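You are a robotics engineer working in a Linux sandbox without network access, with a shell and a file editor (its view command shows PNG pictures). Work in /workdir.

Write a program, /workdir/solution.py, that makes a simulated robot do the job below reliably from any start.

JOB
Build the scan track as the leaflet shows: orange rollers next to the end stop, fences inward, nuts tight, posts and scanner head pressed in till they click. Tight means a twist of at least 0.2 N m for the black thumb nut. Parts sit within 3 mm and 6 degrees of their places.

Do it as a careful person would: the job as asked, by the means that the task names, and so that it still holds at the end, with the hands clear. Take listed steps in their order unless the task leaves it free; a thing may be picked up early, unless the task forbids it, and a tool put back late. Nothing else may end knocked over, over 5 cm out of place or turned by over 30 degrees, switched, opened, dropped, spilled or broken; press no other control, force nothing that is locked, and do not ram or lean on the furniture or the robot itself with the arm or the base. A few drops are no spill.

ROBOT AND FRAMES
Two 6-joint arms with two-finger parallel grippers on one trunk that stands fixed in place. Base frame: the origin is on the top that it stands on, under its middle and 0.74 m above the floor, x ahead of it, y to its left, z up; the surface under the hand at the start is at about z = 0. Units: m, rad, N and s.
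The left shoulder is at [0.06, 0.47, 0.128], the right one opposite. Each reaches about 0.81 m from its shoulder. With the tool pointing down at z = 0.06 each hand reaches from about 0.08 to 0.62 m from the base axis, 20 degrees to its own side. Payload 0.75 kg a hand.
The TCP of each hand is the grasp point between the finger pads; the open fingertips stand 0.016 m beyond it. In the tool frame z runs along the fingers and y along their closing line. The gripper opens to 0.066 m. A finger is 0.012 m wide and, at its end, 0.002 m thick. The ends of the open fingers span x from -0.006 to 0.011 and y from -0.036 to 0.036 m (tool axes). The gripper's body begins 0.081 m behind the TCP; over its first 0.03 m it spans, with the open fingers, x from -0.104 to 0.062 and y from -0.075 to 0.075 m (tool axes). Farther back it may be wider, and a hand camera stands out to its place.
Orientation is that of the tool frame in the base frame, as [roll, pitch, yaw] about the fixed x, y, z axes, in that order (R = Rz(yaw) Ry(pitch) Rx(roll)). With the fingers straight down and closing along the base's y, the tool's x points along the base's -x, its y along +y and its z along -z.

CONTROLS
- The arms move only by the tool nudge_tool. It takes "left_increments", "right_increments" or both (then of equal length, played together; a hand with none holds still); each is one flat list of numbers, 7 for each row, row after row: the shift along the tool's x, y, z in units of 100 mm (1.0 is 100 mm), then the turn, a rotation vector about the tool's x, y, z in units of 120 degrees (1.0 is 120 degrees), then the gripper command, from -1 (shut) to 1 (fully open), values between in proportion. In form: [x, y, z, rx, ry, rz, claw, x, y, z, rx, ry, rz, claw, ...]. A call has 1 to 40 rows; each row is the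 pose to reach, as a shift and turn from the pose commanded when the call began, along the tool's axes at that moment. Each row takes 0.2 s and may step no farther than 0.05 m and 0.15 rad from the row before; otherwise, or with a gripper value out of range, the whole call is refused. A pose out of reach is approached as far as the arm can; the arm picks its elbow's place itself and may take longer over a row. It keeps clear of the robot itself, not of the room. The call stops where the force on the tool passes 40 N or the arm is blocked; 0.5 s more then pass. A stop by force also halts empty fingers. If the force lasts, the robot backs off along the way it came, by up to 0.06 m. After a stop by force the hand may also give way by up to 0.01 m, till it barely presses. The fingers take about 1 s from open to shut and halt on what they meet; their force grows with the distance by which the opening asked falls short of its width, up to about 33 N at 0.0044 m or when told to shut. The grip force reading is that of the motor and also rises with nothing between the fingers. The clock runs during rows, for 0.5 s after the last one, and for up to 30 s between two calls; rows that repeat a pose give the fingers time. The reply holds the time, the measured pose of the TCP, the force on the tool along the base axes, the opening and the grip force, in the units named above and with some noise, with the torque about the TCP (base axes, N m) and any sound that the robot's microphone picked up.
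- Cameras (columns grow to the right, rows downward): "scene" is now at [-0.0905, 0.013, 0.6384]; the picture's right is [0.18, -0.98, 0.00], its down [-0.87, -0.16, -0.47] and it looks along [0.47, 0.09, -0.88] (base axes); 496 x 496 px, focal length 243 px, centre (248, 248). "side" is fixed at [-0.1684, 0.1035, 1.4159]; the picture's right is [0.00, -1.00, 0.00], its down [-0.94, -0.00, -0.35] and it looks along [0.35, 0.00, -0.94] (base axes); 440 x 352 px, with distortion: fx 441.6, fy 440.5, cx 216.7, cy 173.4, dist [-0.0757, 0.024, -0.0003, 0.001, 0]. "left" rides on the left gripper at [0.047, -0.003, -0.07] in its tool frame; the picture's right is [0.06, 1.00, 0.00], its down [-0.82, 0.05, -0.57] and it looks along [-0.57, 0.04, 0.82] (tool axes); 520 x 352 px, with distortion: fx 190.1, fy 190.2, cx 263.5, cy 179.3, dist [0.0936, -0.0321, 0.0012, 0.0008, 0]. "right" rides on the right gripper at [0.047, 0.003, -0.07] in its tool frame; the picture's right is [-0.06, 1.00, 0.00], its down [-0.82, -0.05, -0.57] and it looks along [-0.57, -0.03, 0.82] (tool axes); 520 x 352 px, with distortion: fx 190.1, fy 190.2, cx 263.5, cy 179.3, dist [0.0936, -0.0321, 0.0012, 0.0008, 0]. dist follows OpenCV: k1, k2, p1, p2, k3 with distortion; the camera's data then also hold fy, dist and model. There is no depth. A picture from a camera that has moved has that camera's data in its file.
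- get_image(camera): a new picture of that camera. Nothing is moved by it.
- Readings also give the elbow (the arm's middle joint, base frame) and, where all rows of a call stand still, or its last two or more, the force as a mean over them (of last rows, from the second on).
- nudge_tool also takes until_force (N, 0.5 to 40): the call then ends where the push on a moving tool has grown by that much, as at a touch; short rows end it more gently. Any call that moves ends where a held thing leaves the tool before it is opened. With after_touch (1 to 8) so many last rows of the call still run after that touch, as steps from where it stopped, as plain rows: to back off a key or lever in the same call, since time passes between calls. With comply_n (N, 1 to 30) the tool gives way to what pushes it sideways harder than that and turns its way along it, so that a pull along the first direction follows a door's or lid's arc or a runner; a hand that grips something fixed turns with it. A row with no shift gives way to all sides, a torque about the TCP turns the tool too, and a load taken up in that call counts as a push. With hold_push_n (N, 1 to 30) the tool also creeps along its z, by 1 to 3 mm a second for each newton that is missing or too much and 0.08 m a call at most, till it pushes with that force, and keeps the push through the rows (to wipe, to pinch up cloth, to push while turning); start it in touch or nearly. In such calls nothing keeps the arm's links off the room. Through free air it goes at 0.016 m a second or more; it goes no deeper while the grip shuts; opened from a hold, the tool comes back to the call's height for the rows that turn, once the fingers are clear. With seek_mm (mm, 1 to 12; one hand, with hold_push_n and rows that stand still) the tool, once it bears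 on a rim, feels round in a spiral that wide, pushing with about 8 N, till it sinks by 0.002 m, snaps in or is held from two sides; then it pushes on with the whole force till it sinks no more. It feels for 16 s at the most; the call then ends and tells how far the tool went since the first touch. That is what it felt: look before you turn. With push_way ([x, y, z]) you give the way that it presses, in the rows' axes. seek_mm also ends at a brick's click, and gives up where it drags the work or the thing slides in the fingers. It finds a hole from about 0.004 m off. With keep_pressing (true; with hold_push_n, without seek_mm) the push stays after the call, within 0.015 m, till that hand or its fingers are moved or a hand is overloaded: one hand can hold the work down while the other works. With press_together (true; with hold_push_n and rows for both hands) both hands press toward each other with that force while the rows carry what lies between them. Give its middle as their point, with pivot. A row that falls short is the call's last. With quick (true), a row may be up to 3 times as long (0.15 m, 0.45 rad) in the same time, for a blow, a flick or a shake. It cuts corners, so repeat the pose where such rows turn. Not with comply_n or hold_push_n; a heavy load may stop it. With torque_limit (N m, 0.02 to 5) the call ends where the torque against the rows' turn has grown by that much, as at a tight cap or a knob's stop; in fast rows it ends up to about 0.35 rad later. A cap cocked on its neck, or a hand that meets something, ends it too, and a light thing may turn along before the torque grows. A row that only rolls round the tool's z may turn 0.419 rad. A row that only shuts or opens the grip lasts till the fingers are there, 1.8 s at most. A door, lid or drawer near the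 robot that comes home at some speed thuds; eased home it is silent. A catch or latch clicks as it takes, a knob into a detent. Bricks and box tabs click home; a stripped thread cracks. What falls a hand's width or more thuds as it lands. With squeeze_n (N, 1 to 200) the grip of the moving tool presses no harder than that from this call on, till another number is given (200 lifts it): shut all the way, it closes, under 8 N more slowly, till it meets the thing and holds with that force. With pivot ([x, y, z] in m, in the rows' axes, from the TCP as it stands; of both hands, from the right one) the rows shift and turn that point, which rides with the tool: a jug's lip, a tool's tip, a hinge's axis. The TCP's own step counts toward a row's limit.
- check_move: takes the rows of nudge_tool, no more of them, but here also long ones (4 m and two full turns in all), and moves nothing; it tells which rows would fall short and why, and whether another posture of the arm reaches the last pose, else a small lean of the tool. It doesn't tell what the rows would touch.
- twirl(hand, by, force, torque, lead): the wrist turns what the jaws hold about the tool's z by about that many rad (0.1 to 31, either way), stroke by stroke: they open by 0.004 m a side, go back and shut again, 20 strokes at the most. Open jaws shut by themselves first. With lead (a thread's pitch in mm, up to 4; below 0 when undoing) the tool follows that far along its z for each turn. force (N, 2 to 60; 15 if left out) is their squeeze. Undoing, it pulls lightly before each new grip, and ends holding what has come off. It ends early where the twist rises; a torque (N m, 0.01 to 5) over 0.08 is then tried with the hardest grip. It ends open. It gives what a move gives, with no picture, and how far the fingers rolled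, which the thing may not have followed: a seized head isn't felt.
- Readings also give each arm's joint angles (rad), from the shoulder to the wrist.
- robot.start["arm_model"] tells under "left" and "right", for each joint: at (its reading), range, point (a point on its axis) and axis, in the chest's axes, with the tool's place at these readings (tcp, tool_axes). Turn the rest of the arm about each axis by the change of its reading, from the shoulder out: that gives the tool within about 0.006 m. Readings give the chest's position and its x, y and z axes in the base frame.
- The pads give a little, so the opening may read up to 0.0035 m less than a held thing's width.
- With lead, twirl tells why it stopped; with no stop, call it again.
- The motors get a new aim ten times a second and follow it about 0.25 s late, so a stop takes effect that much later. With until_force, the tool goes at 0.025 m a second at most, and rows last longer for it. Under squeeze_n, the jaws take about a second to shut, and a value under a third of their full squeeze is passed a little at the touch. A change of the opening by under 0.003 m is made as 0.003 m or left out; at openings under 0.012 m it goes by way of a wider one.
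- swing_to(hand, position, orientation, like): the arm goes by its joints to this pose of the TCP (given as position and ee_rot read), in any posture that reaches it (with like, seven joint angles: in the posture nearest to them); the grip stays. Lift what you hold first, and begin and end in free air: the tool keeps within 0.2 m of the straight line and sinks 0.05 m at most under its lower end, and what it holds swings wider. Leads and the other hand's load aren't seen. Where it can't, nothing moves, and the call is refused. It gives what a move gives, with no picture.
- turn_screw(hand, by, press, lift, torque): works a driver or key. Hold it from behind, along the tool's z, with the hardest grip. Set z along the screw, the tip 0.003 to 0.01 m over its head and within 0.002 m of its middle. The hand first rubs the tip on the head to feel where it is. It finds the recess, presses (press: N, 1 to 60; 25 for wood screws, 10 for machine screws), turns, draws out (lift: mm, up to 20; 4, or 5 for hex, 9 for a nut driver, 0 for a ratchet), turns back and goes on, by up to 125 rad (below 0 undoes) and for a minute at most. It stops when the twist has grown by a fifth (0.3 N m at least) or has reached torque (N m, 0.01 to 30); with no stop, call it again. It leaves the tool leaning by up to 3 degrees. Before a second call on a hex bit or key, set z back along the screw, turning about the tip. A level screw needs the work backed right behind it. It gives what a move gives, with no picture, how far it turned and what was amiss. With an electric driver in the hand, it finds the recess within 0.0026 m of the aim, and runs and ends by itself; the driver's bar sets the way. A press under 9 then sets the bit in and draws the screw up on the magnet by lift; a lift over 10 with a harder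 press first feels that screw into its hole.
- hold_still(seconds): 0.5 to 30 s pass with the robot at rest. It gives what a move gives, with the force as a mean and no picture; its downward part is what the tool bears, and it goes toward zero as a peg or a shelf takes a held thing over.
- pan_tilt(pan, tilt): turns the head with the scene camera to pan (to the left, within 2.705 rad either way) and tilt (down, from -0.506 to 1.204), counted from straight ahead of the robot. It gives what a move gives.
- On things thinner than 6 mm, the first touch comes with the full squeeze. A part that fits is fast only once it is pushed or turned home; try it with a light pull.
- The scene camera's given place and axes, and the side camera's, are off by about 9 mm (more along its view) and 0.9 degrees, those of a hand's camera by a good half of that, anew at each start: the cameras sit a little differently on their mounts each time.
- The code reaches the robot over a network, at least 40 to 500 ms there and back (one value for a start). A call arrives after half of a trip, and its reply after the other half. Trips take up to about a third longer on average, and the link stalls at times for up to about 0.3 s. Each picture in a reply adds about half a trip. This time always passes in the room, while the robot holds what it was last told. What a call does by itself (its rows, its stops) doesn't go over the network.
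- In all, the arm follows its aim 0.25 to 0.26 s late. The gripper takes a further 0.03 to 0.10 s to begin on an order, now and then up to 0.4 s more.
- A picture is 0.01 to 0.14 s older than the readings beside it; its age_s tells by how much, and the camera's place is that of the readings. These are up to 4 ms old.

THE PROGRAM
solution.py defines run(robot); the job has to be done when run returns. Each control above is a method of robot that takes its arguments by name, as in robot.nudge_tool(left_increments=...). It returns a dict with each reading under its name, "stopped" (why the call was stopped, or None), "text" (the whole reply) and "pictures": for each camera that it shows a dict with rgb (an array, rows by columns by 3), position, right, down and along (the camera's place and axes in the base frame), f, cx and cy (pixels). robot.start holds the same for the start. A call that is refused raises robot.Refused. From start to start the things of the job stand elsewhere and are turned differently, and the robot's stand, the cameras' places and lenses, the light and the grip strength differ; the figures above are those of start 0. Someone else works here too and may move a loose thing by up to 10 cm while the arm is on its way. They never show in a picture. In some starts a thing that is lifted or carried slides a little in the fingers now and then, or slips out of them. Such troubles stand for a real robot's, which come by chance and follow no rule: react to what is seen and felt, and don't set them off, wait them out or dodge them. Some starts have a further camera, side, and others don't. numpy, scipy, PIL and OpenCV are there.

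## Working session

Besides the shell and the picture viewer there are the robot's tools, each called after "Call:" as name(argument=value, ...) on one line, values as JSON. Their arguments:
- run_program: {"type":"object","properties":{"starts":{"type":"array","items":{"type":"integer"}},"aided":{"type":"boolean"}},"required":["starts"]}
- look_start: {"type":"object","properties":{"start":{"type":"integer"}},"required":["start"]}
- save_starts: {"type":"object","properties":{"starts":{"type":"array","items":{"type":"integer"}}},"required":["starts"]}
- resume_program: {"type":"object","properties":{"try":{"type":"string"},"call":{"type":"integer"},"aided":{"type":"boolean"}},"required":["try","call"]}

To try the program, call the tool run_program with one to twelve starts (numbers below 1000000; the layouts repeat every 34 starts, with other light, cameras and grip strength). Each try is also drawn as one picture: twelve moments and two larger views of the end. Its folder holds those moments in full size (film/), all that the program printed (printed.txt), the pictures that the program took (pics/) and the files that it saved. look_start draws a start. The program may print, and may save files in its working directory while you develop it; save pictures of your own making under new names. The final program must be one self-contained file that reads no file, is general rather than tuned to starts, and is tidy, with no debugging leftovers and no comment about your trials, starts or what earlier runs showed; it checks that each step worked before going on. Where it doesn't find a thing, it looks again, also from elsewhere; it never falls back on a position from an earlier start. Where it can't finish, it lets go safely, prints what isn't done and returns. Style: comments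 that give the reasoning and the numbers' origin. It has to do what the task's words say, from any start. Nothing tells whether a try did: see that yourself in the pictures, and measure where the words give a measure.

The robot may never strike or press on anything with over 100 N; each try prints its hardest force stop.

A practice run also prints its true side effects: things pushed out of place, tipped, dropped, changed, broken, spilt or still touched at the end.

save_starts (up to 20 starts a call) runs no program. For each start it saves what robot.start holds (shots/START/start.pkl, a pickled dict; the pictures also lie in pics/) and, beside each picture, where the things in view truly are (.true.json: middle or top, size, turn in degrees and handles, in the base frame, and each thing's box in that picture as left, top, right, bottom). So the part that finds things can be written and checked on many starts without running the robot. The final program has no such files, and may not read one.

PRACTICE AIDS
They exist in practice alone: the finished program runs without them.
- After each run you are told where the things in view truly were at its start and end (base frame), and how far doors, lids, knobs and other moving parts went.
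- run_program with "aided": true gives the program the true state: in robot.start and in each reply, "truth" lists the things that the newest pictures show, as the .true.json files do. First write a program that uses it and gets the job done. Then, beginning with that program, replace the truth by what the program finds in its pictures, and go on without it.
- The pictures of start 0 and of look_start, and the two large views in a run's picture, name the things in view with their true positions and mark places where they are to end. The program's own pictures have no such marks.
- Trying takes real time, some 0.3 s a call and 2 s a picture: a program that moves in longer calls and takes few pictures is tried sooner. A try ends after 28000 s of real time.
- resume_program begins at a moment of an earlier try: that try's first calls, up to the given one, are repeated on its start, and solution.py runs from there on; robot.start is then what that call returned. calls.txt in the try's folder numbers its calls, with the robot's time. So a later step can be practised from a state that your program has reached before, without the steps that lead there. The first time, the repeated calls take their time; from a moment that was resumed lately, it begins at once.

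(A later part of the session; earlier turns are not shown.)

```bash
cd /workdir && cat src/30_kit.py
```

```text
# ----------------------------------------------------------------------------------- the kit
# All sizes were measured on the parts, by fitting these shapes to calibrated pictures.

SLOTS = -159 + 48 * np.arange(7)        # the rollers' pockets along the frame; +x is the end stop's end
STOP_SLOT, MIDDLE = 169, -15            # the rails and the posts' ears are centred on MIDDLE
WALL_TOP, WALL_LINE, EAR_TOP, EAR_LINE, AXLES = 40, 76, 27, 106, 33
STUDS = lattice((MIDDLE - 120, MIDDLE + 120), (-WALL_LINE, WALL_LINE))
TRAY_PLACES, TRAY_AXLES, STAND_PLACES = 46 * np.arange(-3, 4), 24, (-62, 0, 62)
RAIL_BASE, POST_SHOULDER, BEAM_SOCKET, HEAD_TOP, STAND_TOP = 6, 115, 16, 32, 20
FINGERTIP, NUT_GRASP = 16, 20           # beyond the TCP; and the TCP over a nut's foot, which keeps the tips clear
HALF_TURNS = turn(Z, [0, np.pi])
ALL_ROUND = turn(Z, np.arange(24) * 15 * DEG)
ROLLER_SEATS = shift(SLOTS, 0, AXLES) @ turn(Z, np.pi / 2)


class Kind:
    """What all things of one kind share."""

    has_ends = False            # whether a half turn makes a difference
    rests = [np.eye(4)]         # how it can lie on the table; the first is the way that it is best set down
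    alike = np.eye(4)[None]     # turns that leave it the same
    most_turned = np.pi         # how far it may be turned from the base's axes
    easy_tilt = 20 * DEG        # a tilt of the tool that does little harm at its seat
    off_middle = 0.0            # how far toward the camera's side it is best held, so that one end shows
    skews = []                  # turns (degrees about its axes) that the closing fingers may give it
    shelves = None, []          # a kind of carrier, and places on it to set the part down at
    table_cost = 0.0            # what it costs to set it down on the table
    probes = np.zeros((1, 3))   # points that tell whether it sits in its seat
    pressed, proud = None, 0.0  # how it is pressed home, if it is, and how high it may stand till then
    slides = np.zeros((0, 3))   # shifts along its length, which its long edges do not tell
    least_found = 0.12          # scores below which it counts as not found, or not measured
    least_fit = 0.25
    least_colour = 0.4          # asked of a new find; less of steel, which mirrors, and of the duller colours

    def __init__(self, name, **traits):
        self.name, self.shape, self.patches = name, Shape(), []
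        vars(self).update(traits)

    def paint(self, colour, weight, *axes):
        """Points that show a colour, or with a negative weight, points around it that do not."""
        self.patches.append((colour, weight, lattice(*axes) if len(axes) == 3 else axes[0]))

    def overlap(self, pose, others):
        """Whether the origins of other poses lie within this one's outline, seen from above."""
        corners = np.array([middle + side * (half + radius + 5) for middle, half, radius in self.shape.blocks for side in (1, -1)])
        offset = (others[..., :3, 3] - pose[:3, 3]) * [1, 1, 0] @ pose[:3, :3]
        return ((offset > corners.min(0)) & (offset < corners.max(0))).all(-1)


def circle(radius, height, count=12):
    angles = np.arange(count) * 2 * np.pi / count
    return np.c_[radius * np.cos(angles), radius * np.sin(angles), np.full(count, height)]


def grasps(places, tilts, depth=0.0, yaw=0.0):
    """Tool poses in a part's frame: over each place, tilted about the closing line, held off by depth."""
    return np.array([shift(*place) @ turn(Z, yaw) @ turn(Y, tilt * DEG) @ DOWN @ shift(z=-depth)
                     for place in places for tilt in tilts])


def pressing(name, height, edges, width, spare):
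    """A push with the fingers' ends from this height. Tilted either way, they bear with one of these edges (tool x)."""
    tilts = np.arange(-30, 31, 5)
    kind = Kind(name, alike=ALL_ROUND, width=width, spare=spare)
    kind.grasps = shift(z=height) @ turn(Y, tilts * DEG) @ DOWN @ shift(-np.interp(tilts, (-10, 10), edges), 0, -FINGERTIP)
    return kind


def make_frame():
    kind = Kind("frame", has_ends=True, rests=[shift(z=5)], least_found=0.2, least_fit=0.3)      # on 5 mm feet
    shape, low, top = kind.shape, 1.5, WALL_TOP
    for x in (-185, 185):
        shape.line((x, -88, low), (x, 88, low))
    shape.block((-185, -88, 0), (185, 88, 2))
    for side in (1, -1):
        inner, line, outer = 64 * side, WALL_LINE * side, 88 * side
        shape.solid(lattice((-185, 185), (line, outer), (0, top)))
        shape.block((-185, inner, 0), (185, outer, top))
        shape.line((-185, outer, low), (-185, outer, top), (185, outer, top), (185, outer, low), (-185, outer, low))
        for x in (-185, 185):
            shape.line((x, outer, top), (x, inner, top), (x, inner, low))
        last, last_lip = -185, -185
        for x, half, bottom in [(x, 4.4, 29) for x in SLOTS] + [(STOP_SLOT, 3.5, 3)]:
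            lip = half + 2      # each pocket's mouth has a 2 mm chamfer
            tooth = ((last, 0), (last, top - 2), (last_lip, top), (x - lip, top), (x - half, top - 2), (x - half, 0))
            shape.solid([(u, y, z) for y in (inner, line) for u, z in tooth])
            shape.solid(lattice((x - half, x + half), (inner, line), (0, bottom)))
            shape.line((last_lip, inner, top), (x - lip, inner, top), (x - lip, line, top), (x + lip, line, top), (x + lip, inner, top))
            shape.line((x - half, line, top - 2), (x - half, inner, top - 2), (x - half, inner, bottom),
                       (x + half, inner, bottom), (x + half, inner, top - 2), (x + half, line, top - 2))
            last, last_lip = x + half, x + lip
        shape.solid(lattice((last_lip, 185), (inner, line), (0, top)))
        shape.line((last_lip, inner, top), (185, inner, top))
        shape.box((MIDDLE - 16, outer, low), (MIDDLE + 16, 122 * side, EAR_TOP))
        shape.ring((MIDDLE, EAR_LINE * side, EAR_TOP), 5)
    for x, y in STUDS:
        shape.rod((x, y, top), 3, 14)
    kind.paint("blue", 1, spread(-175, 175, 35), (-80, -40, 0, 40, 80), [2])
    kind.paint("blue", -0.5, (-205, 205), spread(-60, 60, 30), [0])
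    return kind


def make_roller(colour):
    """Its axis is x."""
    kind = Kind(colour + " roller", rests=[shift(z=14)], width=28, spare=9, first_touch=11)
    kind.shape.rod((-60, 0, 0), 14, 120, X)
    kind.shape.rod((-74.5, 0, 0), 3.8, 149, X)
    kind.paint(colour, 1, spread(-54, 54, 12), (-7, 0, 7), [0])
    if colour == "steel":
        kind.paint("orange", -1, spread(-54, 54, 12), [0], [0])
        kind.least_colour = 0.15
    kind.alike = (HALF_TURNS[:, None] @ turn(X, np.arange(-40, 41, 5) * DEG)).reshape(-1, 4, 4)
    kind.grasps = grasps(lattice((-25, -12, 0, 15, 28), [0], [0]), range(-30, 31, 5), depth=6)
    kind.off_middle, kind.probes = 15, lattice((-70, 70), [0], [0])
    kind.shelves, kind.table_cost = ("frame", ROLLER_SEATS), 15.0       # on the table it might roll away
    return kind


def make_stop():
    kind = Kind("end stop", alike=HALF_TURNS, width=20, spare=14, first_touch=38, slides=lattice([0], range(-60, 61, 5), [0]))
    kind.shape.box((-10, -62, 0), (10, 62, 66), radius=1.8)
    for side in (1, -1):
        kind.shape.box((-3, 62 * side, 2.5), (3, 74.5 * side, 37.5))
    kind.paint("red", 1, (-7, 7), spread(-56, 56, 16), spread(6, 62, 14))
    kind.grasps = grasps(lattice([0], (-35, -15, 0, 15, 35), [56]), range(-40, 41, 5), yaw=np.pi / 2)
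    kind.off_middle, kind.probes = 15, lattice([0], (-68, 68), [38])
    kind.skews = [(0, roll, yaw) for roll in (-10, 0, 10) for yaw in range(-45, 46, 15)]
    return kind


def make_rail():
    """Its length is x; the fence stands on the +y edge and is what the fingers hold."""
    kind = Kind("rail", has_ends=True, width=6, spare=16, first_touch=15, least_fit=0.2, slides=lattice(range(-100, 101, 5), [0], [0]))
    shape = kind.shape
    shape.box((-165, -12, 0), (165, 12, RAIL_BASE))
    for x in (-120, 120):
        shape.ring((x, 0, RAIL_BASE), 4.7)
    fence = ((-85, RAIL_BASE), (-70, 30), (70, 30), (85, RAIL_BASE))
    for y in (6, 12):
        shape.line(*[(x, y, z) for x, z in fence])
    for x, z in fence:
        shape.line((x, 6, z), (x, 12, z))
    shape.solid([(x, y, z) for x, z in fence for y in (6, 12)])
    shape.block((-80, 6, 0), (80, 12, 30))
    kind.paint("yellow", 0.6, spread(-158, 158, 20), (-7, 7), [3])
    kind.paint("yellow", 0.4, spread(-65, 65, 13), [9], (15, 26))
    one_way = grasps(lattice((-55, -35, -15, 15, 35, 55), [9], [26]), range(-35, 36, 5))
    kind.grasps = np.r_[one_way, one_way @ turn(Z, np.pi)]
    kind.off_middle, kind.probes = 35, lattice((-120, 120), [0], [0])
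    kind.skews = [(roll, 0, 0) for roll in range(-20, 21, 5)]
    on_rollers = shift(MIDDLE - 8, [-20, 0, 20], AXLES + 14)[:, None] @ HALF_TURNS
    kind.shelves = "frame", on_rollers.reshape(-1, 4, 4)
    return kind


def make_nut():
    kind = Kind("nut", alike=ALL_ROUND, easy_tilt=1.1 * DEG, width=25.5, spare=12, first_touch=8.5)
    kind.shape.rod((0, 0, 2.5), 13, 9.5)    # twelve-sided; its hub lies hidden below
    kind.shape.block((-6, -6, 0), (6, 6, 3))
    kind.shape.ring((0, 0, 12), 4.3)
    kind.paint("black", 1, np.r_[circle(8, 11), circle(8, 5)])
    kind.paint("black", -1, circle(26, 6))
    kind.grasps = grasps([(0, 0, NUT_GRASP)], (-30, -20, -10, -4, 0, 4, 10, 20, 30))
    return kind


def make_post():
    """Its origin is where it bears on the stand or the ear; a peg lies below, the beam's pin on top."""
    kind = Kind("post", alike=ALL_ROUND, table_cost=10.0, width=16, spare=18, first_touch=16, slides=lattice([0], [0], range(-40, 41, 5)))
    kind.shape.rod((0, 0, 0), 8, POST_SHOULDER)
    kind.shape.rod((0, 0, POST_SHOULDER), 5, 14.5, rims=())
    kind.shape.ring((0, 0, POST_SHOULDER + 16), 3.5)        # the pin's end is chamfered
    kind.shape.rod((0, 0, -14), 4.8, 14, rims=(0,))
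    kind.paint("steel", 1, [0], [0], spread(5, 110, 8))
    kind.least_colour = 0
    # One that lies on the table is taken with the very tips.
    kind.grasps = np.r_[grasps([(0, 0, 85)], range(-60, 61, 5)), grasps([(0, 0, 75)], (-90, -60, -50, -40, 40, 50, 60, 90), depth=13)]
    kind.probes, kind.rests = lattice([0], [0], (0, 60)), [shift(z=8) @ turn(Y, np.pi / 2), shift(z=15.3)]
    kind.shelves, kind.proud = ("stand", shift(0, STAND_PLACES[::2], STAND_TOP)), 2.5
    # The smooth post slides through the fingers at about 20 N. Shut on the pin, they bear on its shoulder.
    kind.pressed = pressing("post", POST_SHOULDER + 5, (3, 0), width=9.6, spare=16)
    return kind


def make_beam():
    kind = Kind("beam", alike=HALF_TURNS, width=32, spare=14, first_touch=16, least_colour=0.15,
                slides=lattice(range(-80, 81, 5), [0], [0]))
    kind.shape.box((-122, -16, 0), (122, 16, 12))
    kind.shape.rod((0, 0, 12), 15.5, BEAM_SOCKET - 12)
    kind.shape.ring((0, 0, BEAM_SOCKET), 10.2)
    for x in (-EAR_LINE, EAR_LINE):
        kind.shape.ring((x, 0, 12), 6)
    kind.paint("black", 1, np.r_[spread(-116, -24, 13), spread(24, 116, 13)], (-10, 10), [6])
    kind.paint("black", -1, spread(-130, 130, 26), (-30, 30), [5])
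    kind.grasps = grasps(lattice(range(-60, 61, 20), [0], [18]), range(-40, 41, 5))
    kind.probes = lattice((-EAR_LINE, EAR_LINE), [0], [0])
    return kind


def make_head():
    """Its origin is where it bears on the stand or the socket; its spigot lies below."""
    kind = Kind("scanner head", alike=ALL_ROUND, table_cost=3.0, width=42, spare=14, first_touch=16, least_found=0.2)
    kind.shape.rod((0, 0, 0), 21, HEAD_TOP - 4.5)
    kind.shape.block((-17, -17, 0), (17, 17, HEAD_TOP), 10)         # its top is rounded
    kind.shape.ring((0, 0, HEAD_TOP), 9)
    kind.shape.rod((0, 0, -14.5), 9.5, 14.5)
    kind.paint("cream", 0.6, np.r_[circle(14, 10), circle(14, 27)])
    kind.paint("cream", -0.3, np.r_[circle(40, 16, 8), [(0, 0, 60)]])
    kind.paint("green", 0.4, circle(3, HEAD_TOP, 6))
    kind.paint("black", 0.3, circle(5, -8, 6))
    kind.paint("red", 0.3, circle(3, -15, 6))
    kind.grasps = grasps([(0, 0, 18)], np.r_[-180:-60:10, -60:60:5, 60:180:10], depth=6)
    kind.rests = [shift(z=21) @ turn(Y, np.pi / 2), shift(z=15), shift(z=HEAD_TOP) @ turn(Y, np.pi)]
    kind.shelves, kind.proud = ("stand", [shift(z=STAND_TOP)]), 4.5
    kind.pressed = pressing("scanner head", HEAD_TOP + 2, (8, -1), width=0, spare=26)      # open, to either side of its lamp
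    return kind


def make_tray(filled):
    """The rollers' tray; its length is x. It is looked for with its rollers in it."""
    kind = Kind("tray", least_colour=0.15, slides=lattice(range(-50, 51, 4), [0], [0]))
    for side in (1, -1):
        kind.shape.box((-152, 64 * side, 0), (152, 74 * side, 27))
    kind.shape.box((-152, -64, 0), (152, 64, 4))
    kind.paint("wood", 0.7, spread(-146, 146, 15), (-70, 70), [22])
    kind.paint("wood", 0.3, (-148, 148), (-70, 70), (8, 22))
    kind.paint("wood", -0.4, (-166, 166), (-70, 70), [14])
    kind.paint("table", -0.6, spread(-140, 140, 23), (-50, 0, 50), [15])
    for x in TRAY_PLACES if filled else ():
        kind.shape.rod((x, -60, TRAY_AXLES), 14, 120, Y)
        kind.paint("orange", 0.15, (x - 10, x, x + 10), (-45, 0, 45), [TRAY_AXLES])      # whichever two are
    return kind


def make_stand(filled):
    """The stand of the posts and the scanner head; its length is y. It is looked for with them in it."""
    kind = Kind("stand", least_colour=0.15)
    kind.shape.box((-22, -80, 0), (22, 80, STAND_TOP))
    for y in STAND_PLACES[::2]:
        kind.shape.ring((0, y, STAND_TOP), 5.8)
    kind.paint("wood", 0.7, (-17, 17), (-74, -48, -36, 36, 48, 74), [12])
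    kind.paint("wood", -0.7, (-55, 55), spread(-80, 80, 40), [10])
    if filled:
        kind.shape.rod((0, 0, STAND_TOP), 21, HEAD_TOP - 4.5)
        kind.shape.ring((0, 0, STAND_TOP + HEAD_TOP), 9)
        for y in STAND_PLACES[::2]:
            kind.shape.rod((0, y, STAND_TOP), 8, POST_SHOULDER, rims=())
        kind.paint("green", 0.3, circle(3, STAND_TOP + 30, 6))
    return kind


def make_leaflet():
    """An A3 sheet that leans back by 30 degrees; z runs up the sheet and +x into its prop."""
    kind = Kind("leaflet", rests=[turn(Y, 30.5 * DEG)], most_turned=0.7, least_found=0.1)
    kind.shape.line((0, -210, 0), (0, -210, 297), (0, 210, 297), (0, 210, 0), (0, -210, 0))
    for z in (95, 181, 266):
        kind.shape.line((0, -202, z), (0, 202, z))
    for y in (-101, 0, 101):
        kind.shape.line((0, y, 95), (0, y, 266))
    kind.shape.block((0, -210, 0), (100, 210, 297))
    # The frame as drawn in the first step, bare paper around it, and the red end in three later views.
    kind.paint("blue", 0.5, np.array([(0, y, 216 + 0.25 * (y - 150) + z) for y in range(120, 181, 15) for z in (-8, 8)]))
    kind.paint("blue", -0.5, [0], (120, 150, 180), (176, 280))
    kind.paint("red", 0.5, np.array([(0, -185, 218), (0, -187, 226), (0, -16, 34), (0, -8, 26), (0, -170, 35), (0, -170, 55)]))
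    return kind


FRAME, STEEL, ORANGE, STOP = make_frame(), make_roller("steel"), make_roller("orange"), make_stop()
RAIL, NUT, POST, BEAM, HEAD = make_rail(), make_nut(), make_post(), make_beam(), make_head()
TRAY, FULL_TRAY, STAND, FULL_STAND = make_tray(False), make_tray(True), make_stand(False), make_stand(True)
LEAFLET = make_leaflet()

# The leaflet's steps in its order: each kind, what carries it, and its seats there. A rail's fence faces inward.
STEPS = ((STEEL, FRAME, ROLLER_SEATS[:5]), (ORANGE, FRAME, ROLLER_SEATS[5:]), (STOP, FRAME, [shift(STOP_SLOT, 0, 2)]),
         (RAIL, FRAME, shift(MIDDLE, [-WALL_LINE, WALL_LINE], WALL_TOP) @ HALF_TURNS),
         (NUT, FRAME, shift(*STUDS.T, WALL_TOP + RAIL_BASE)), (POST, FRAME, shift(MIDDLE, [-EAR_LINE, EAR_LINE], EAR_TOP)),
         (BEAM, FRAME, [shift(MIDDLE, 0, EAR_TOP + POST_SHOULDER) @ turn(Z, np.pi / 2)]),
         (HEAD, BEAM, [shift(z=BEAM_SOCKET + 2.5)]))

# A finger's cross-sections, from pictures at several openings: z, x from and to, and thickness.
FINGER = np.array([(FINGERTIP, -2, 9.5, 2), (-12, -9, 15, 12), (-40, -17, 21.5, 23), (-48, -20, 28, 25),
                   (-61, -23, 26, 25), (-68, -23, 22, 25)])


def finger_solids(gap):
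    return [np.array([(x, side * (gap / 2 + y), z) for z, low, high, thickness in pair
                      for x in (low, high) for y in (max(0, -0.07 * z), thickness)])
            for side in (1, -1) for pair in zip(FINGER[:-1], FINGER[1:])]
```

```bash
cd /workdir && cat src/10_arm.py
```

```text
# -------------------------------------------------------------------------------------- arms

# The chain of the arm model in the start readings: each joint's offset from the last, and its axis.
CHAIN = (((0, 0, 0), Z), ((0, 0, 0), Y), ((59.55, 0, 300), Y), ((0, 0, 300), Z), ((0, 0, 0), Y), ((0, 0, 0), Z))
WRIST_TO_TCP = 199.7
UPPER_ARM, FOREARM = np.hypot(59.55, 300), 300.0
STRAIGHT_ELBOW = np.arctan2(59.55, 300)
# Inside the joints' ranges, and off the two singular postures (straight elbow, straight wrist).
LOWEST_JOINTS = np.array([-2.2, -1.2, STRAIGHT_ELBOW + 0.24, -1.7, 0.3, -2.9])
HIGHEST_JOINTS = np.array([2.2, 1.17, 2.75, 1.7, 2.14, 2.9])
OPEN = 66.0
STIFFNESS = np.array([43, 265, 227, 10, 90, 10])       # N m/rad: each joint's torque against its lag, as measured
# How far an arm differs from its model, as deviations: joint zeros, the foot's shift and tilt,
# and the camera's seat. They follow from the errors that the robot's description states.
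ARM_DOUBT = np.array([3 * DEG] * 6 + [5.0] * 3 + [0.5 * DEG] * 2 + [5.0] * 3 + [0.4 * DEG] * 3)
# How far the aim must lead each joint to move it backward or forward, against friction and sag:
# first guesses from the stated sag, and how far every fine move may refine them.
FIRST_LEAD = np.array([[-0.3, -1.3, -1.1, -0.3, -0.2, -0.3], [0.3, -0.2, -0.1, 0.3, 0.2, 0.3]]) * DEG
LEAD_RANGE = np.array([0.7, 2.0, 1.3, 0.7, 0.8, 0.7]) * DEG
CONTACT = 6.0           # N; joint friction alone reads up to about 4


def link_poses(foot, joints):
    """The pose after each joint, and last that of the tool."""
    poses = [foot]
    for index, (offset, axis) in enumerate(CHAIN):
        poses.append(poses[-1] @ shift(*offset) @ turn(axis, joints[..., index]))
    return poses[1:] + [poses[-1] @ shift(z=WRIST_TO_TCP)]


def solve_joints(foot, tool):
    """The joints for a tool pose, elbow up. Out of reach, the elbow comes out straight."""
    axes = np.tensordot(invert(foot)[:3], tool, (1, -2))       # the tool's axes and place, seen from the foot
    wrist = axes[..., 3] - WRIST_TO_TCP * axes[..., 2]
    waist, out, up = np.arctan2(wrist[1], wrist[0]), np.hypot(wrist[0], wrist[1]), wrist[2]
    bend = np.arccos(np.clip((out ** 2 + up ** 2 - UPPER_ARM ** 2 - FOREARM ** 2) / (2 * UPPER_ARM * FOREARM), -1, 1))
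    lean = np.arctan2(out, up) - np.arctan2(FOREARM * np.sin(bend), UPPER_ARM + FOREARM * np.cos(bend))
    # Undo the waist's turn and the forearm's slope; what is left is the wrist's.
    cos, sin = np.cos(waist)[..., None], np.sin(waist)[..., None]
    ahead, y = cos * axes[0] + sin * axes[1], cos * axes[1] - sin * axes[0]
    cos, sin = np.cos(lean + bend)[..., None], np.sin(lean + bend)[..., None]
    x, z = cos * ahead - sin * axes[2], sin * ahead + cos * axes[2]
    return np.stack([waist, lean - STRAIGHT_ELBOW, bend + STRAIGHT_ELBOW, np.arctan2(y[..., 2], x[..., 2]),
                     np.arccos(np.clip(z[..., 2], -1, 1)), np.arctan2(z[..., 1], -z[..., 0])], -1)


def camera_pose(data):
    left, _, right = np.linalg.svd(np.array([data["right"], data["down"], data["along"]]).T)
    pose = shift(*(1000 * np.array(data["position"])))
    pose[:3, :3] = left @ right
    return pose


class Arm:
    """One arm. "Joints" are always as the motors read them; "tool" and "camera" are true poses."""

    def __init__(self, robot, hand):
        self.robot, self.hand = robot, hand
        self.side = 1 if hand == "left" else -1
        chest = np.array(robot.start["chest position"])
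        self.foot = shift(*(1000 * (chest + robot.start["arm_model"][hand]["point"][1])))
        self.error = np.zeros(len(ARM_DOUBT))
        self.clicks = 0                     # how many were heard in this step while this arm moved
        self.read(robot.start)
        self.mount = invert(self.read_pose) @ camera_pose(robot.start["pictures"][hand])
        self.aim = self.joints.copy()       # the commanded joints, from which rows are counted
        self.aim_known, self.stopped = False, None
        self.opening = OPEN                 # the commanded opening
        self.lead = FIRST_LEAD.copy()
        # Waist turned outward and hand high: clear of the work, the other arm and the head's view.
        self.parking = np.array([0.3 * self.side, -0.2, 1.75, 0.0, 1.6, 0.0])

    def read(self, reply):
        self.reply = reply
        self.clicks += len(re.findall("heard:.*(snap|click)", reply.get("text", "")))
        self.read_pose = shift(*(1000 * np.array(reply[self.hand + "_position"])))
        self.read_pose[:3, :3] = Rotation.from_euler("xyz", reply[self.hand + "_ee_rot"]).as_matrix()
        self.joints = solve_joints(self.foot, self.read_pose)
        self.gap = 1000 * reply[self.hand + "_finger_gap"]
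        self.force = np.array(reply.get(self.hand + "_mean force", reply[self.hand + "_contact_force"]))
        self.twist = -np.dot(reply[self.hand + "_torque"], self.read_pose[:3, Z])       # N m against a forward roll

    def true_foot(self, error):
        return self.foot @ from_step(np.r_[error[6:11], 0])

    def links(self, joints, error=None):
        error = self.error if error is None else error
        return link_poses(self.true_foot(error), joints + error[:6])

    def tool(self, joints=None):
        return self.links(self.joints if joints is None else joints)[-1]

    @property
    def pose(self):
        return self.tool()

    def camera(self, joints=None, error=None):
        error = self.error if error is None else error
        return self.links(self.joints if joints is None else joints, error)[-1] @ self.mount @ from_step(error[11:])

    def solve(self, tool):
        """The joints that put the tool at a pose, and whether they are allowed."""
        true = solve_joints(self.true_foot(self.error), tool)
        joints = true - self.error[:6]
        allowed = ((joints >= LOWEST_JOINTS) & (joints <= HIGHEST_JOINTS)).all(-1)
        return joints, allowed & (true[..., 2] > STRAIGHT_ELBOW + 0.1)

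    def solve_leaning(self, tool):
        """The joints for the TCP's place, with the tool leant toward the shoulder as far as need be."""
        way = tool[:3, 3] - self.foot[:3, 3]
        pivot = shift(*tool[:3, 3]) @ turn(Z, np.arctan2(way[1], way[0]))
        joints, allowed = self.solve(pivot @ turn(Y, -np.arange(60) * DEG) @ invert(pivot) @ tool)
        return joints[allowed.argmax()] if allowed.any() else None

    def own_room(self, joints):
        """The robot stops the fingers' slide 103 mm from a point 105 mm over the arm's foot; how far off that is."""
        point = apply(invert(link_poses(self.foot, joints)[-1]), np.r_[self.foot[:2, 3], 105][None])[..., 0, :]
        return norm(np.maximum(np.abs(point - [0, 0, -96]) - [35, 75, 15], 0)) - 103

    def jacobian(self):
        poses = self.links(self.joints)
        axes = np.array([pose[:3, axis] for pose, (_, axis) in zip(poses, CHAIN)])
        levers = poses[-1][:3, 3] - np.array([pose[:3, 3] for pose in poses[:-1]])
        return np.hstack([np.cross(axes, levers), axes]).T

    def play(self, aims, rest=1, pace=1.0, **options):
        """Command the joints through these aims and rest there for some rows; False if it was stopped."""
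        rows = []
        for start, end in zip([self.aim] + list(aims), aims):
            for count in itertools.count(1):
                joints = np.linspace(start, end, count + 1)
                tools = link_poses(self.foot, joints)[-1]
                steps = step_between(tools[:-1], tools[1:])
                # A row may step 50 mm and 0.15 rad.
                if norm(steps[:, :3]).max() < 47 * pace and norm(steps[:, 3:]).max() < 0.145 * pace:
                    break
            rows.extend(joints[1:])
        rows.extend([rows[-1]] * rest)
        for first in range(0, len(rows), 40):
            joints = np.array([self.aim] + rows[first:first + 40])
            tools = link_poses(self.foot, joints)[-1]
            steps = step_between(tools[0], tools[1:]) / np.repeat([100, 120 * DEG], 3)
            increments = np.c_[steps, np.full(len(steps), 2 * self.opening / OPEN - 1)]
            if not self.nudge(increments, joints[-1], **options):
                return False
        return True

    def nudge(self, rows, aim, **options):
        try:
            self.read(self.robot.nudge_tool(**{self.hand + "_increments": rows.ravel().tolist()}, **options))
        except self.robot.Refused as refusal:
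            raise Trouble(f"a move of the {self.hand} arm was refused: {refusal}") from None
        self.aim = aim
        self.stopped = self.reply["stopped"] or ("out of reach" if "out of reach" in self.reply["text"] else None)
        if self.stopped:
            self.aim, self.aim_known = self.joints.copy(), False     # the command now lies about where the tool is
        return not self.stopped

    def roll(self, wrist, step=0.41, **options):
        """Turn only the last joint, to this angle; False if it was stopped. Such a row may turn 0.419 rad."""
        angle = wrist - self.aim[5]
        rows = np.zeros((min(int(abs(angle) / step) + 2, 40), 7))
        rows[:, 5] = np.minimum(np.arange(1, len(rows) + 1) / (len(rows) - 1), 1) * angle / (120 * DEG)
        rows[:, 6] = 2 * self.opening / OPEN - 1
        return self.nudge(rows, np.r_[self.aim[:5], wrist], **options)

    def press(self, newtons, aside=(0, 0)):
        """Bear down harder by this much, and aim aside. Each joint winds up by its share, so that the force is upright."""
        jacobian = self.jacobian()
        steer = np.linalg.solve(jacobian, np.r_[aside, 0, 0, 0, 0])
        return self.play([self.aim + steer - newtons * jacobian[Z] / 1000 / STIFFNESS], rest=2)

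    def relax(self):
        self.play([self.joints + self.lead.mean(0)])

    def fix_aim(self):
        """In free air, make the commanded pose known again: only swing_to takes an absolute one."""
        if not self.aim_known:
            aim = np.clip(self.joints + self.lead.mean(0), LOWEST_JOINTS, HIGHEST_JOINTS)
            tool = link_poses(self.foot, aim)[-1]
            like = np.insert(aim * [-self.side, 1, 1, -self.side, 1, -self.side], 2, 0)
            try:
                self.read(self.robot.swing_to(
                    hand=self.hand, position=(tool[:3, 3] / 1000).tolist(),
                    orientation=Rotation.from_matrix(tool[:3, :3]).as_euler("xyz").tolist(), like=like.tolist()))
            except self.robot.Refused:
                return
            self.aim, self.aim_known = aim, not self.reply["stopped"]

    def sweep(self, path, pace):
        """A coarse move through free air."""
        # Each corner is given twice, or the arm would cut it.
        if not self.play(np.repeat(path, 2, 0) + self.lead.mean(0), 0, pace):
            raise Trouble(f"the {self.hand} arm was stopped on its way: {self.stopped}")

    def glide(self, tool, learn=True, rest=1, **options):
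        """A fine, straight move. The aim leads each joint by its friction; False if it was stopped."""
        start = self.tool()
        way = step_between(start, tool)
        count = int(max(norm(way[:3]) / 12, norm(way[3:]) / 0.05)) + 1
        path, _ = self.solve(start @ from_step(np.linspace(0, 1, count + 1)[1:, None] * way))
        if np.abs(path[-1] - self.joints).max() > 1.0 or apart(self.tool(path[-1]), tool) > 3:
            raise Trouble(f"the {self.hand} arm cannot reach on in a straight line")
        travel = path[-1] - self.joints
        forward, each = (travel > 0).astype(int), np.arange(6)
        moving = np.abs(travel) > 0.06 * DEG      # less than this the motors do not resolve
        lead = np.where(moving, self.lead[forward, each], np.clip(self.aim - self.joints, *self.lead))
        if not self.play(list(path + lead), rest, **options):
            return False
        if learn and self.force[Z] < CONTACT:       # a hand that bears on something tells nothing of friction
            short = np.clip(np.where(moving, path[-1] - self.joints, 0), -DEG, DEG)
            self.lead[forward, each] += 0.7 * short
            self.lead[1 - forward, each] += 0.3 * short
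            self.lead = np.clip(np.sort(self.lead, 0), FIRST_LEAD - LEAD_RANGE, FIRST_LEAD + LEAD_RANGE)
        return True

    def retreat(self, tool):
        """Glide toward a pose, but only as far as the elbow stays bent."""
        poses = self.pose @ from_step(np.linspace(0, 1, 11)[:, None] * step_between(self.pose, tool))
        bent = self.solve(poses)[0][:, 2] + self.error[2] > STRAIGHT_ELBOW + 0.1
        return self.glide(poses[np.flatnonzero(bent).max(initial=0)], learn=False)

    def settle(self, tool, points=np.zeros((1, 3)), within=0.8, tries=4):
        """Glide to a pose until some points on the tool are over their places, or it is stopped; gives the worst miss."""
        for _ in range(tries):
            self.glide(tool)
            miss = max(apply(self.tool(), points) - apply(tool, points), key=lambda each: norm(each[:2]))
            if self.stopped or (norm(miss[:2]) < within and abs(miss[Z]) < 2 * within):
                break
        return miss

    def set_fingers(self, opening):
        self.opening = float(np.clip(opening, 0, OPEN))
        return self.play([self.aim])

    def grips(self, width):
        """Whether the fingers are shut on something of this width. The pads give by up to 3.5 mm."""
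        return self.opening == 0 and -4.5 < self.gap - width < 1.5
```

```bash
cd /workdir && cat tools/lg.sh; grep -n "TROUBLE\|PLAN\|RESULT\|CHECK" runs/024_start109/dev.log | tail -32 | cut -c1-200
```

```text
#!/bin/bash
# lg.sh run from to [width]
awk -F'[# ]' -v a=$2 -v b=$3 '$2>=a && $2<=b' /workdir/runs/$1/dev.log | sed -e 's/ sd \[[^]]*\]//' -e 's/nudge_tool //' -e 's/(the readings are from after the stop); the commanded pose is now the measured one//' | cut -c1-${4:-170}
539:#692 PLAN nut right cost 4.5 final True (340.9 -222.1 20.0|yaw -179.5 tilt 180.0) (252.3 -93.8 70.3|yaw -2.3 tilt 179.9)
555:#719 RESULT nut [-0.0 0.0 8.4|0.0 -0.0 -0.0]
556:#719 PLAN nut right cost 4.8 final False (252.6 -94.1 79.1|yaw -2.6 tilt 180.0) None
582:#776 CHECKPOINT post real 1890 s
583:#776 PLAN post right cost 0.1 final True (464.8 -272.2 105.8|yaw 105.6 tilt 179.7) (228.1 27.3 116.9|yaw -122.6 tilt 180.0)
610:#802 RESULT post [0.0 -0.9 2.4|0.0 0.0 -0.0]
611:#802 PLAN post left cost 0.0 final False (227.7 26.0 169.4|yaw 87.5 tilt 179.9) None
628:#825 CHECKPOINT post real 1999 s
629:#825 PLAN post right cost 2.8 final True (465.9 -396.5 104.7|yaw 104.4 tilt 160.3) (440.5 18.6 116.0|yaw -122.5 tilt 160.1)
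665:#853 RESULT post [-0.4 0.7 2.3|-0.1 0.0 -0.0]
666:#853 PLAN post left cost 2.0 final False (438.7 21.3 169.5|yaw 132.8 tilt 160.2) None
680:#871 CHECKPOINT beam real 2104 s
681:#871 PLAN beam right cost 3.9 final True (401.5 -373.8 17.7|yaw -95.9 tilt 155.4) (314.0 23.6 164.6|yaw -2.4 tilt 155.1)
706:#899 RESULT beam [0.6 0.0 0.2|0.0 -0.1 0.2]
707:#899 CHECKPOINT scanner head real 2150 s
708:#899 PLAN scanner head right cost 13.6 final True (533.0 -336.7 25.1|yaw 18.1 tilt 133.1) (329.9 21.7 187.1|yaw -167.5 tilt 135.1)
753:#931 PLAN scanner head left cost 0.6 final True (336.9 28.1 192.8|yaw 132.8 tilt 169.5) (340.7 24.6 189.7|yaw 132.8 tilt 169.4)
798:#959 RESULT scanner head [1.4 -1.3 3.2|-0.1 -0.1 0.0]
799:#959 PLAN scanner head left cost 1.2 final False (339.0 20.1 219.7|yaw 132.7 tilt 164.5) None
820:#981 TROUBLE the scanner head did not click
821:#981 PLAN scanner head left cost 1.2 final False (334.8 20.3 219.5|yaw 102.7 tilt 164.7) None
844:#1006 TROUBLE the scanner head did not click
845:#1006 PLAN scanner head left cost 2.0 final False (336.1 21.8 219.5|yaw 162.6 tilt 160.0) None
867:#1030 TROUBLE the scanner head did not click
868:#1030 PLAN scanner head left cost 2.1 final False (332.9 21.6 219.9|yaw 72.6 tilt 160.4) None
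888:#1052 TROUBLE the scanner head did not click
889:#1052 PLAN scanner head left cost 2.2 final False (336.8 26.2 217.5|yaw -107.2 tilt 160.9) None
910:#1074 TROUBLE the scanner head did not click
911:#1074 PLAN scanner head right cost 2.4 final False (336.9 24.6 219.6|yaw -122.6 tilt 159.3) None
935:#1099 TROUBLE the scanner head did not click
936:#1099 PLAN scanner head left cost 2.5 final False (331.5 24.8 218.6|yaw -17.6 tilt 164.9) None
958:#1123 TROUBLE the scanner head did not click
```

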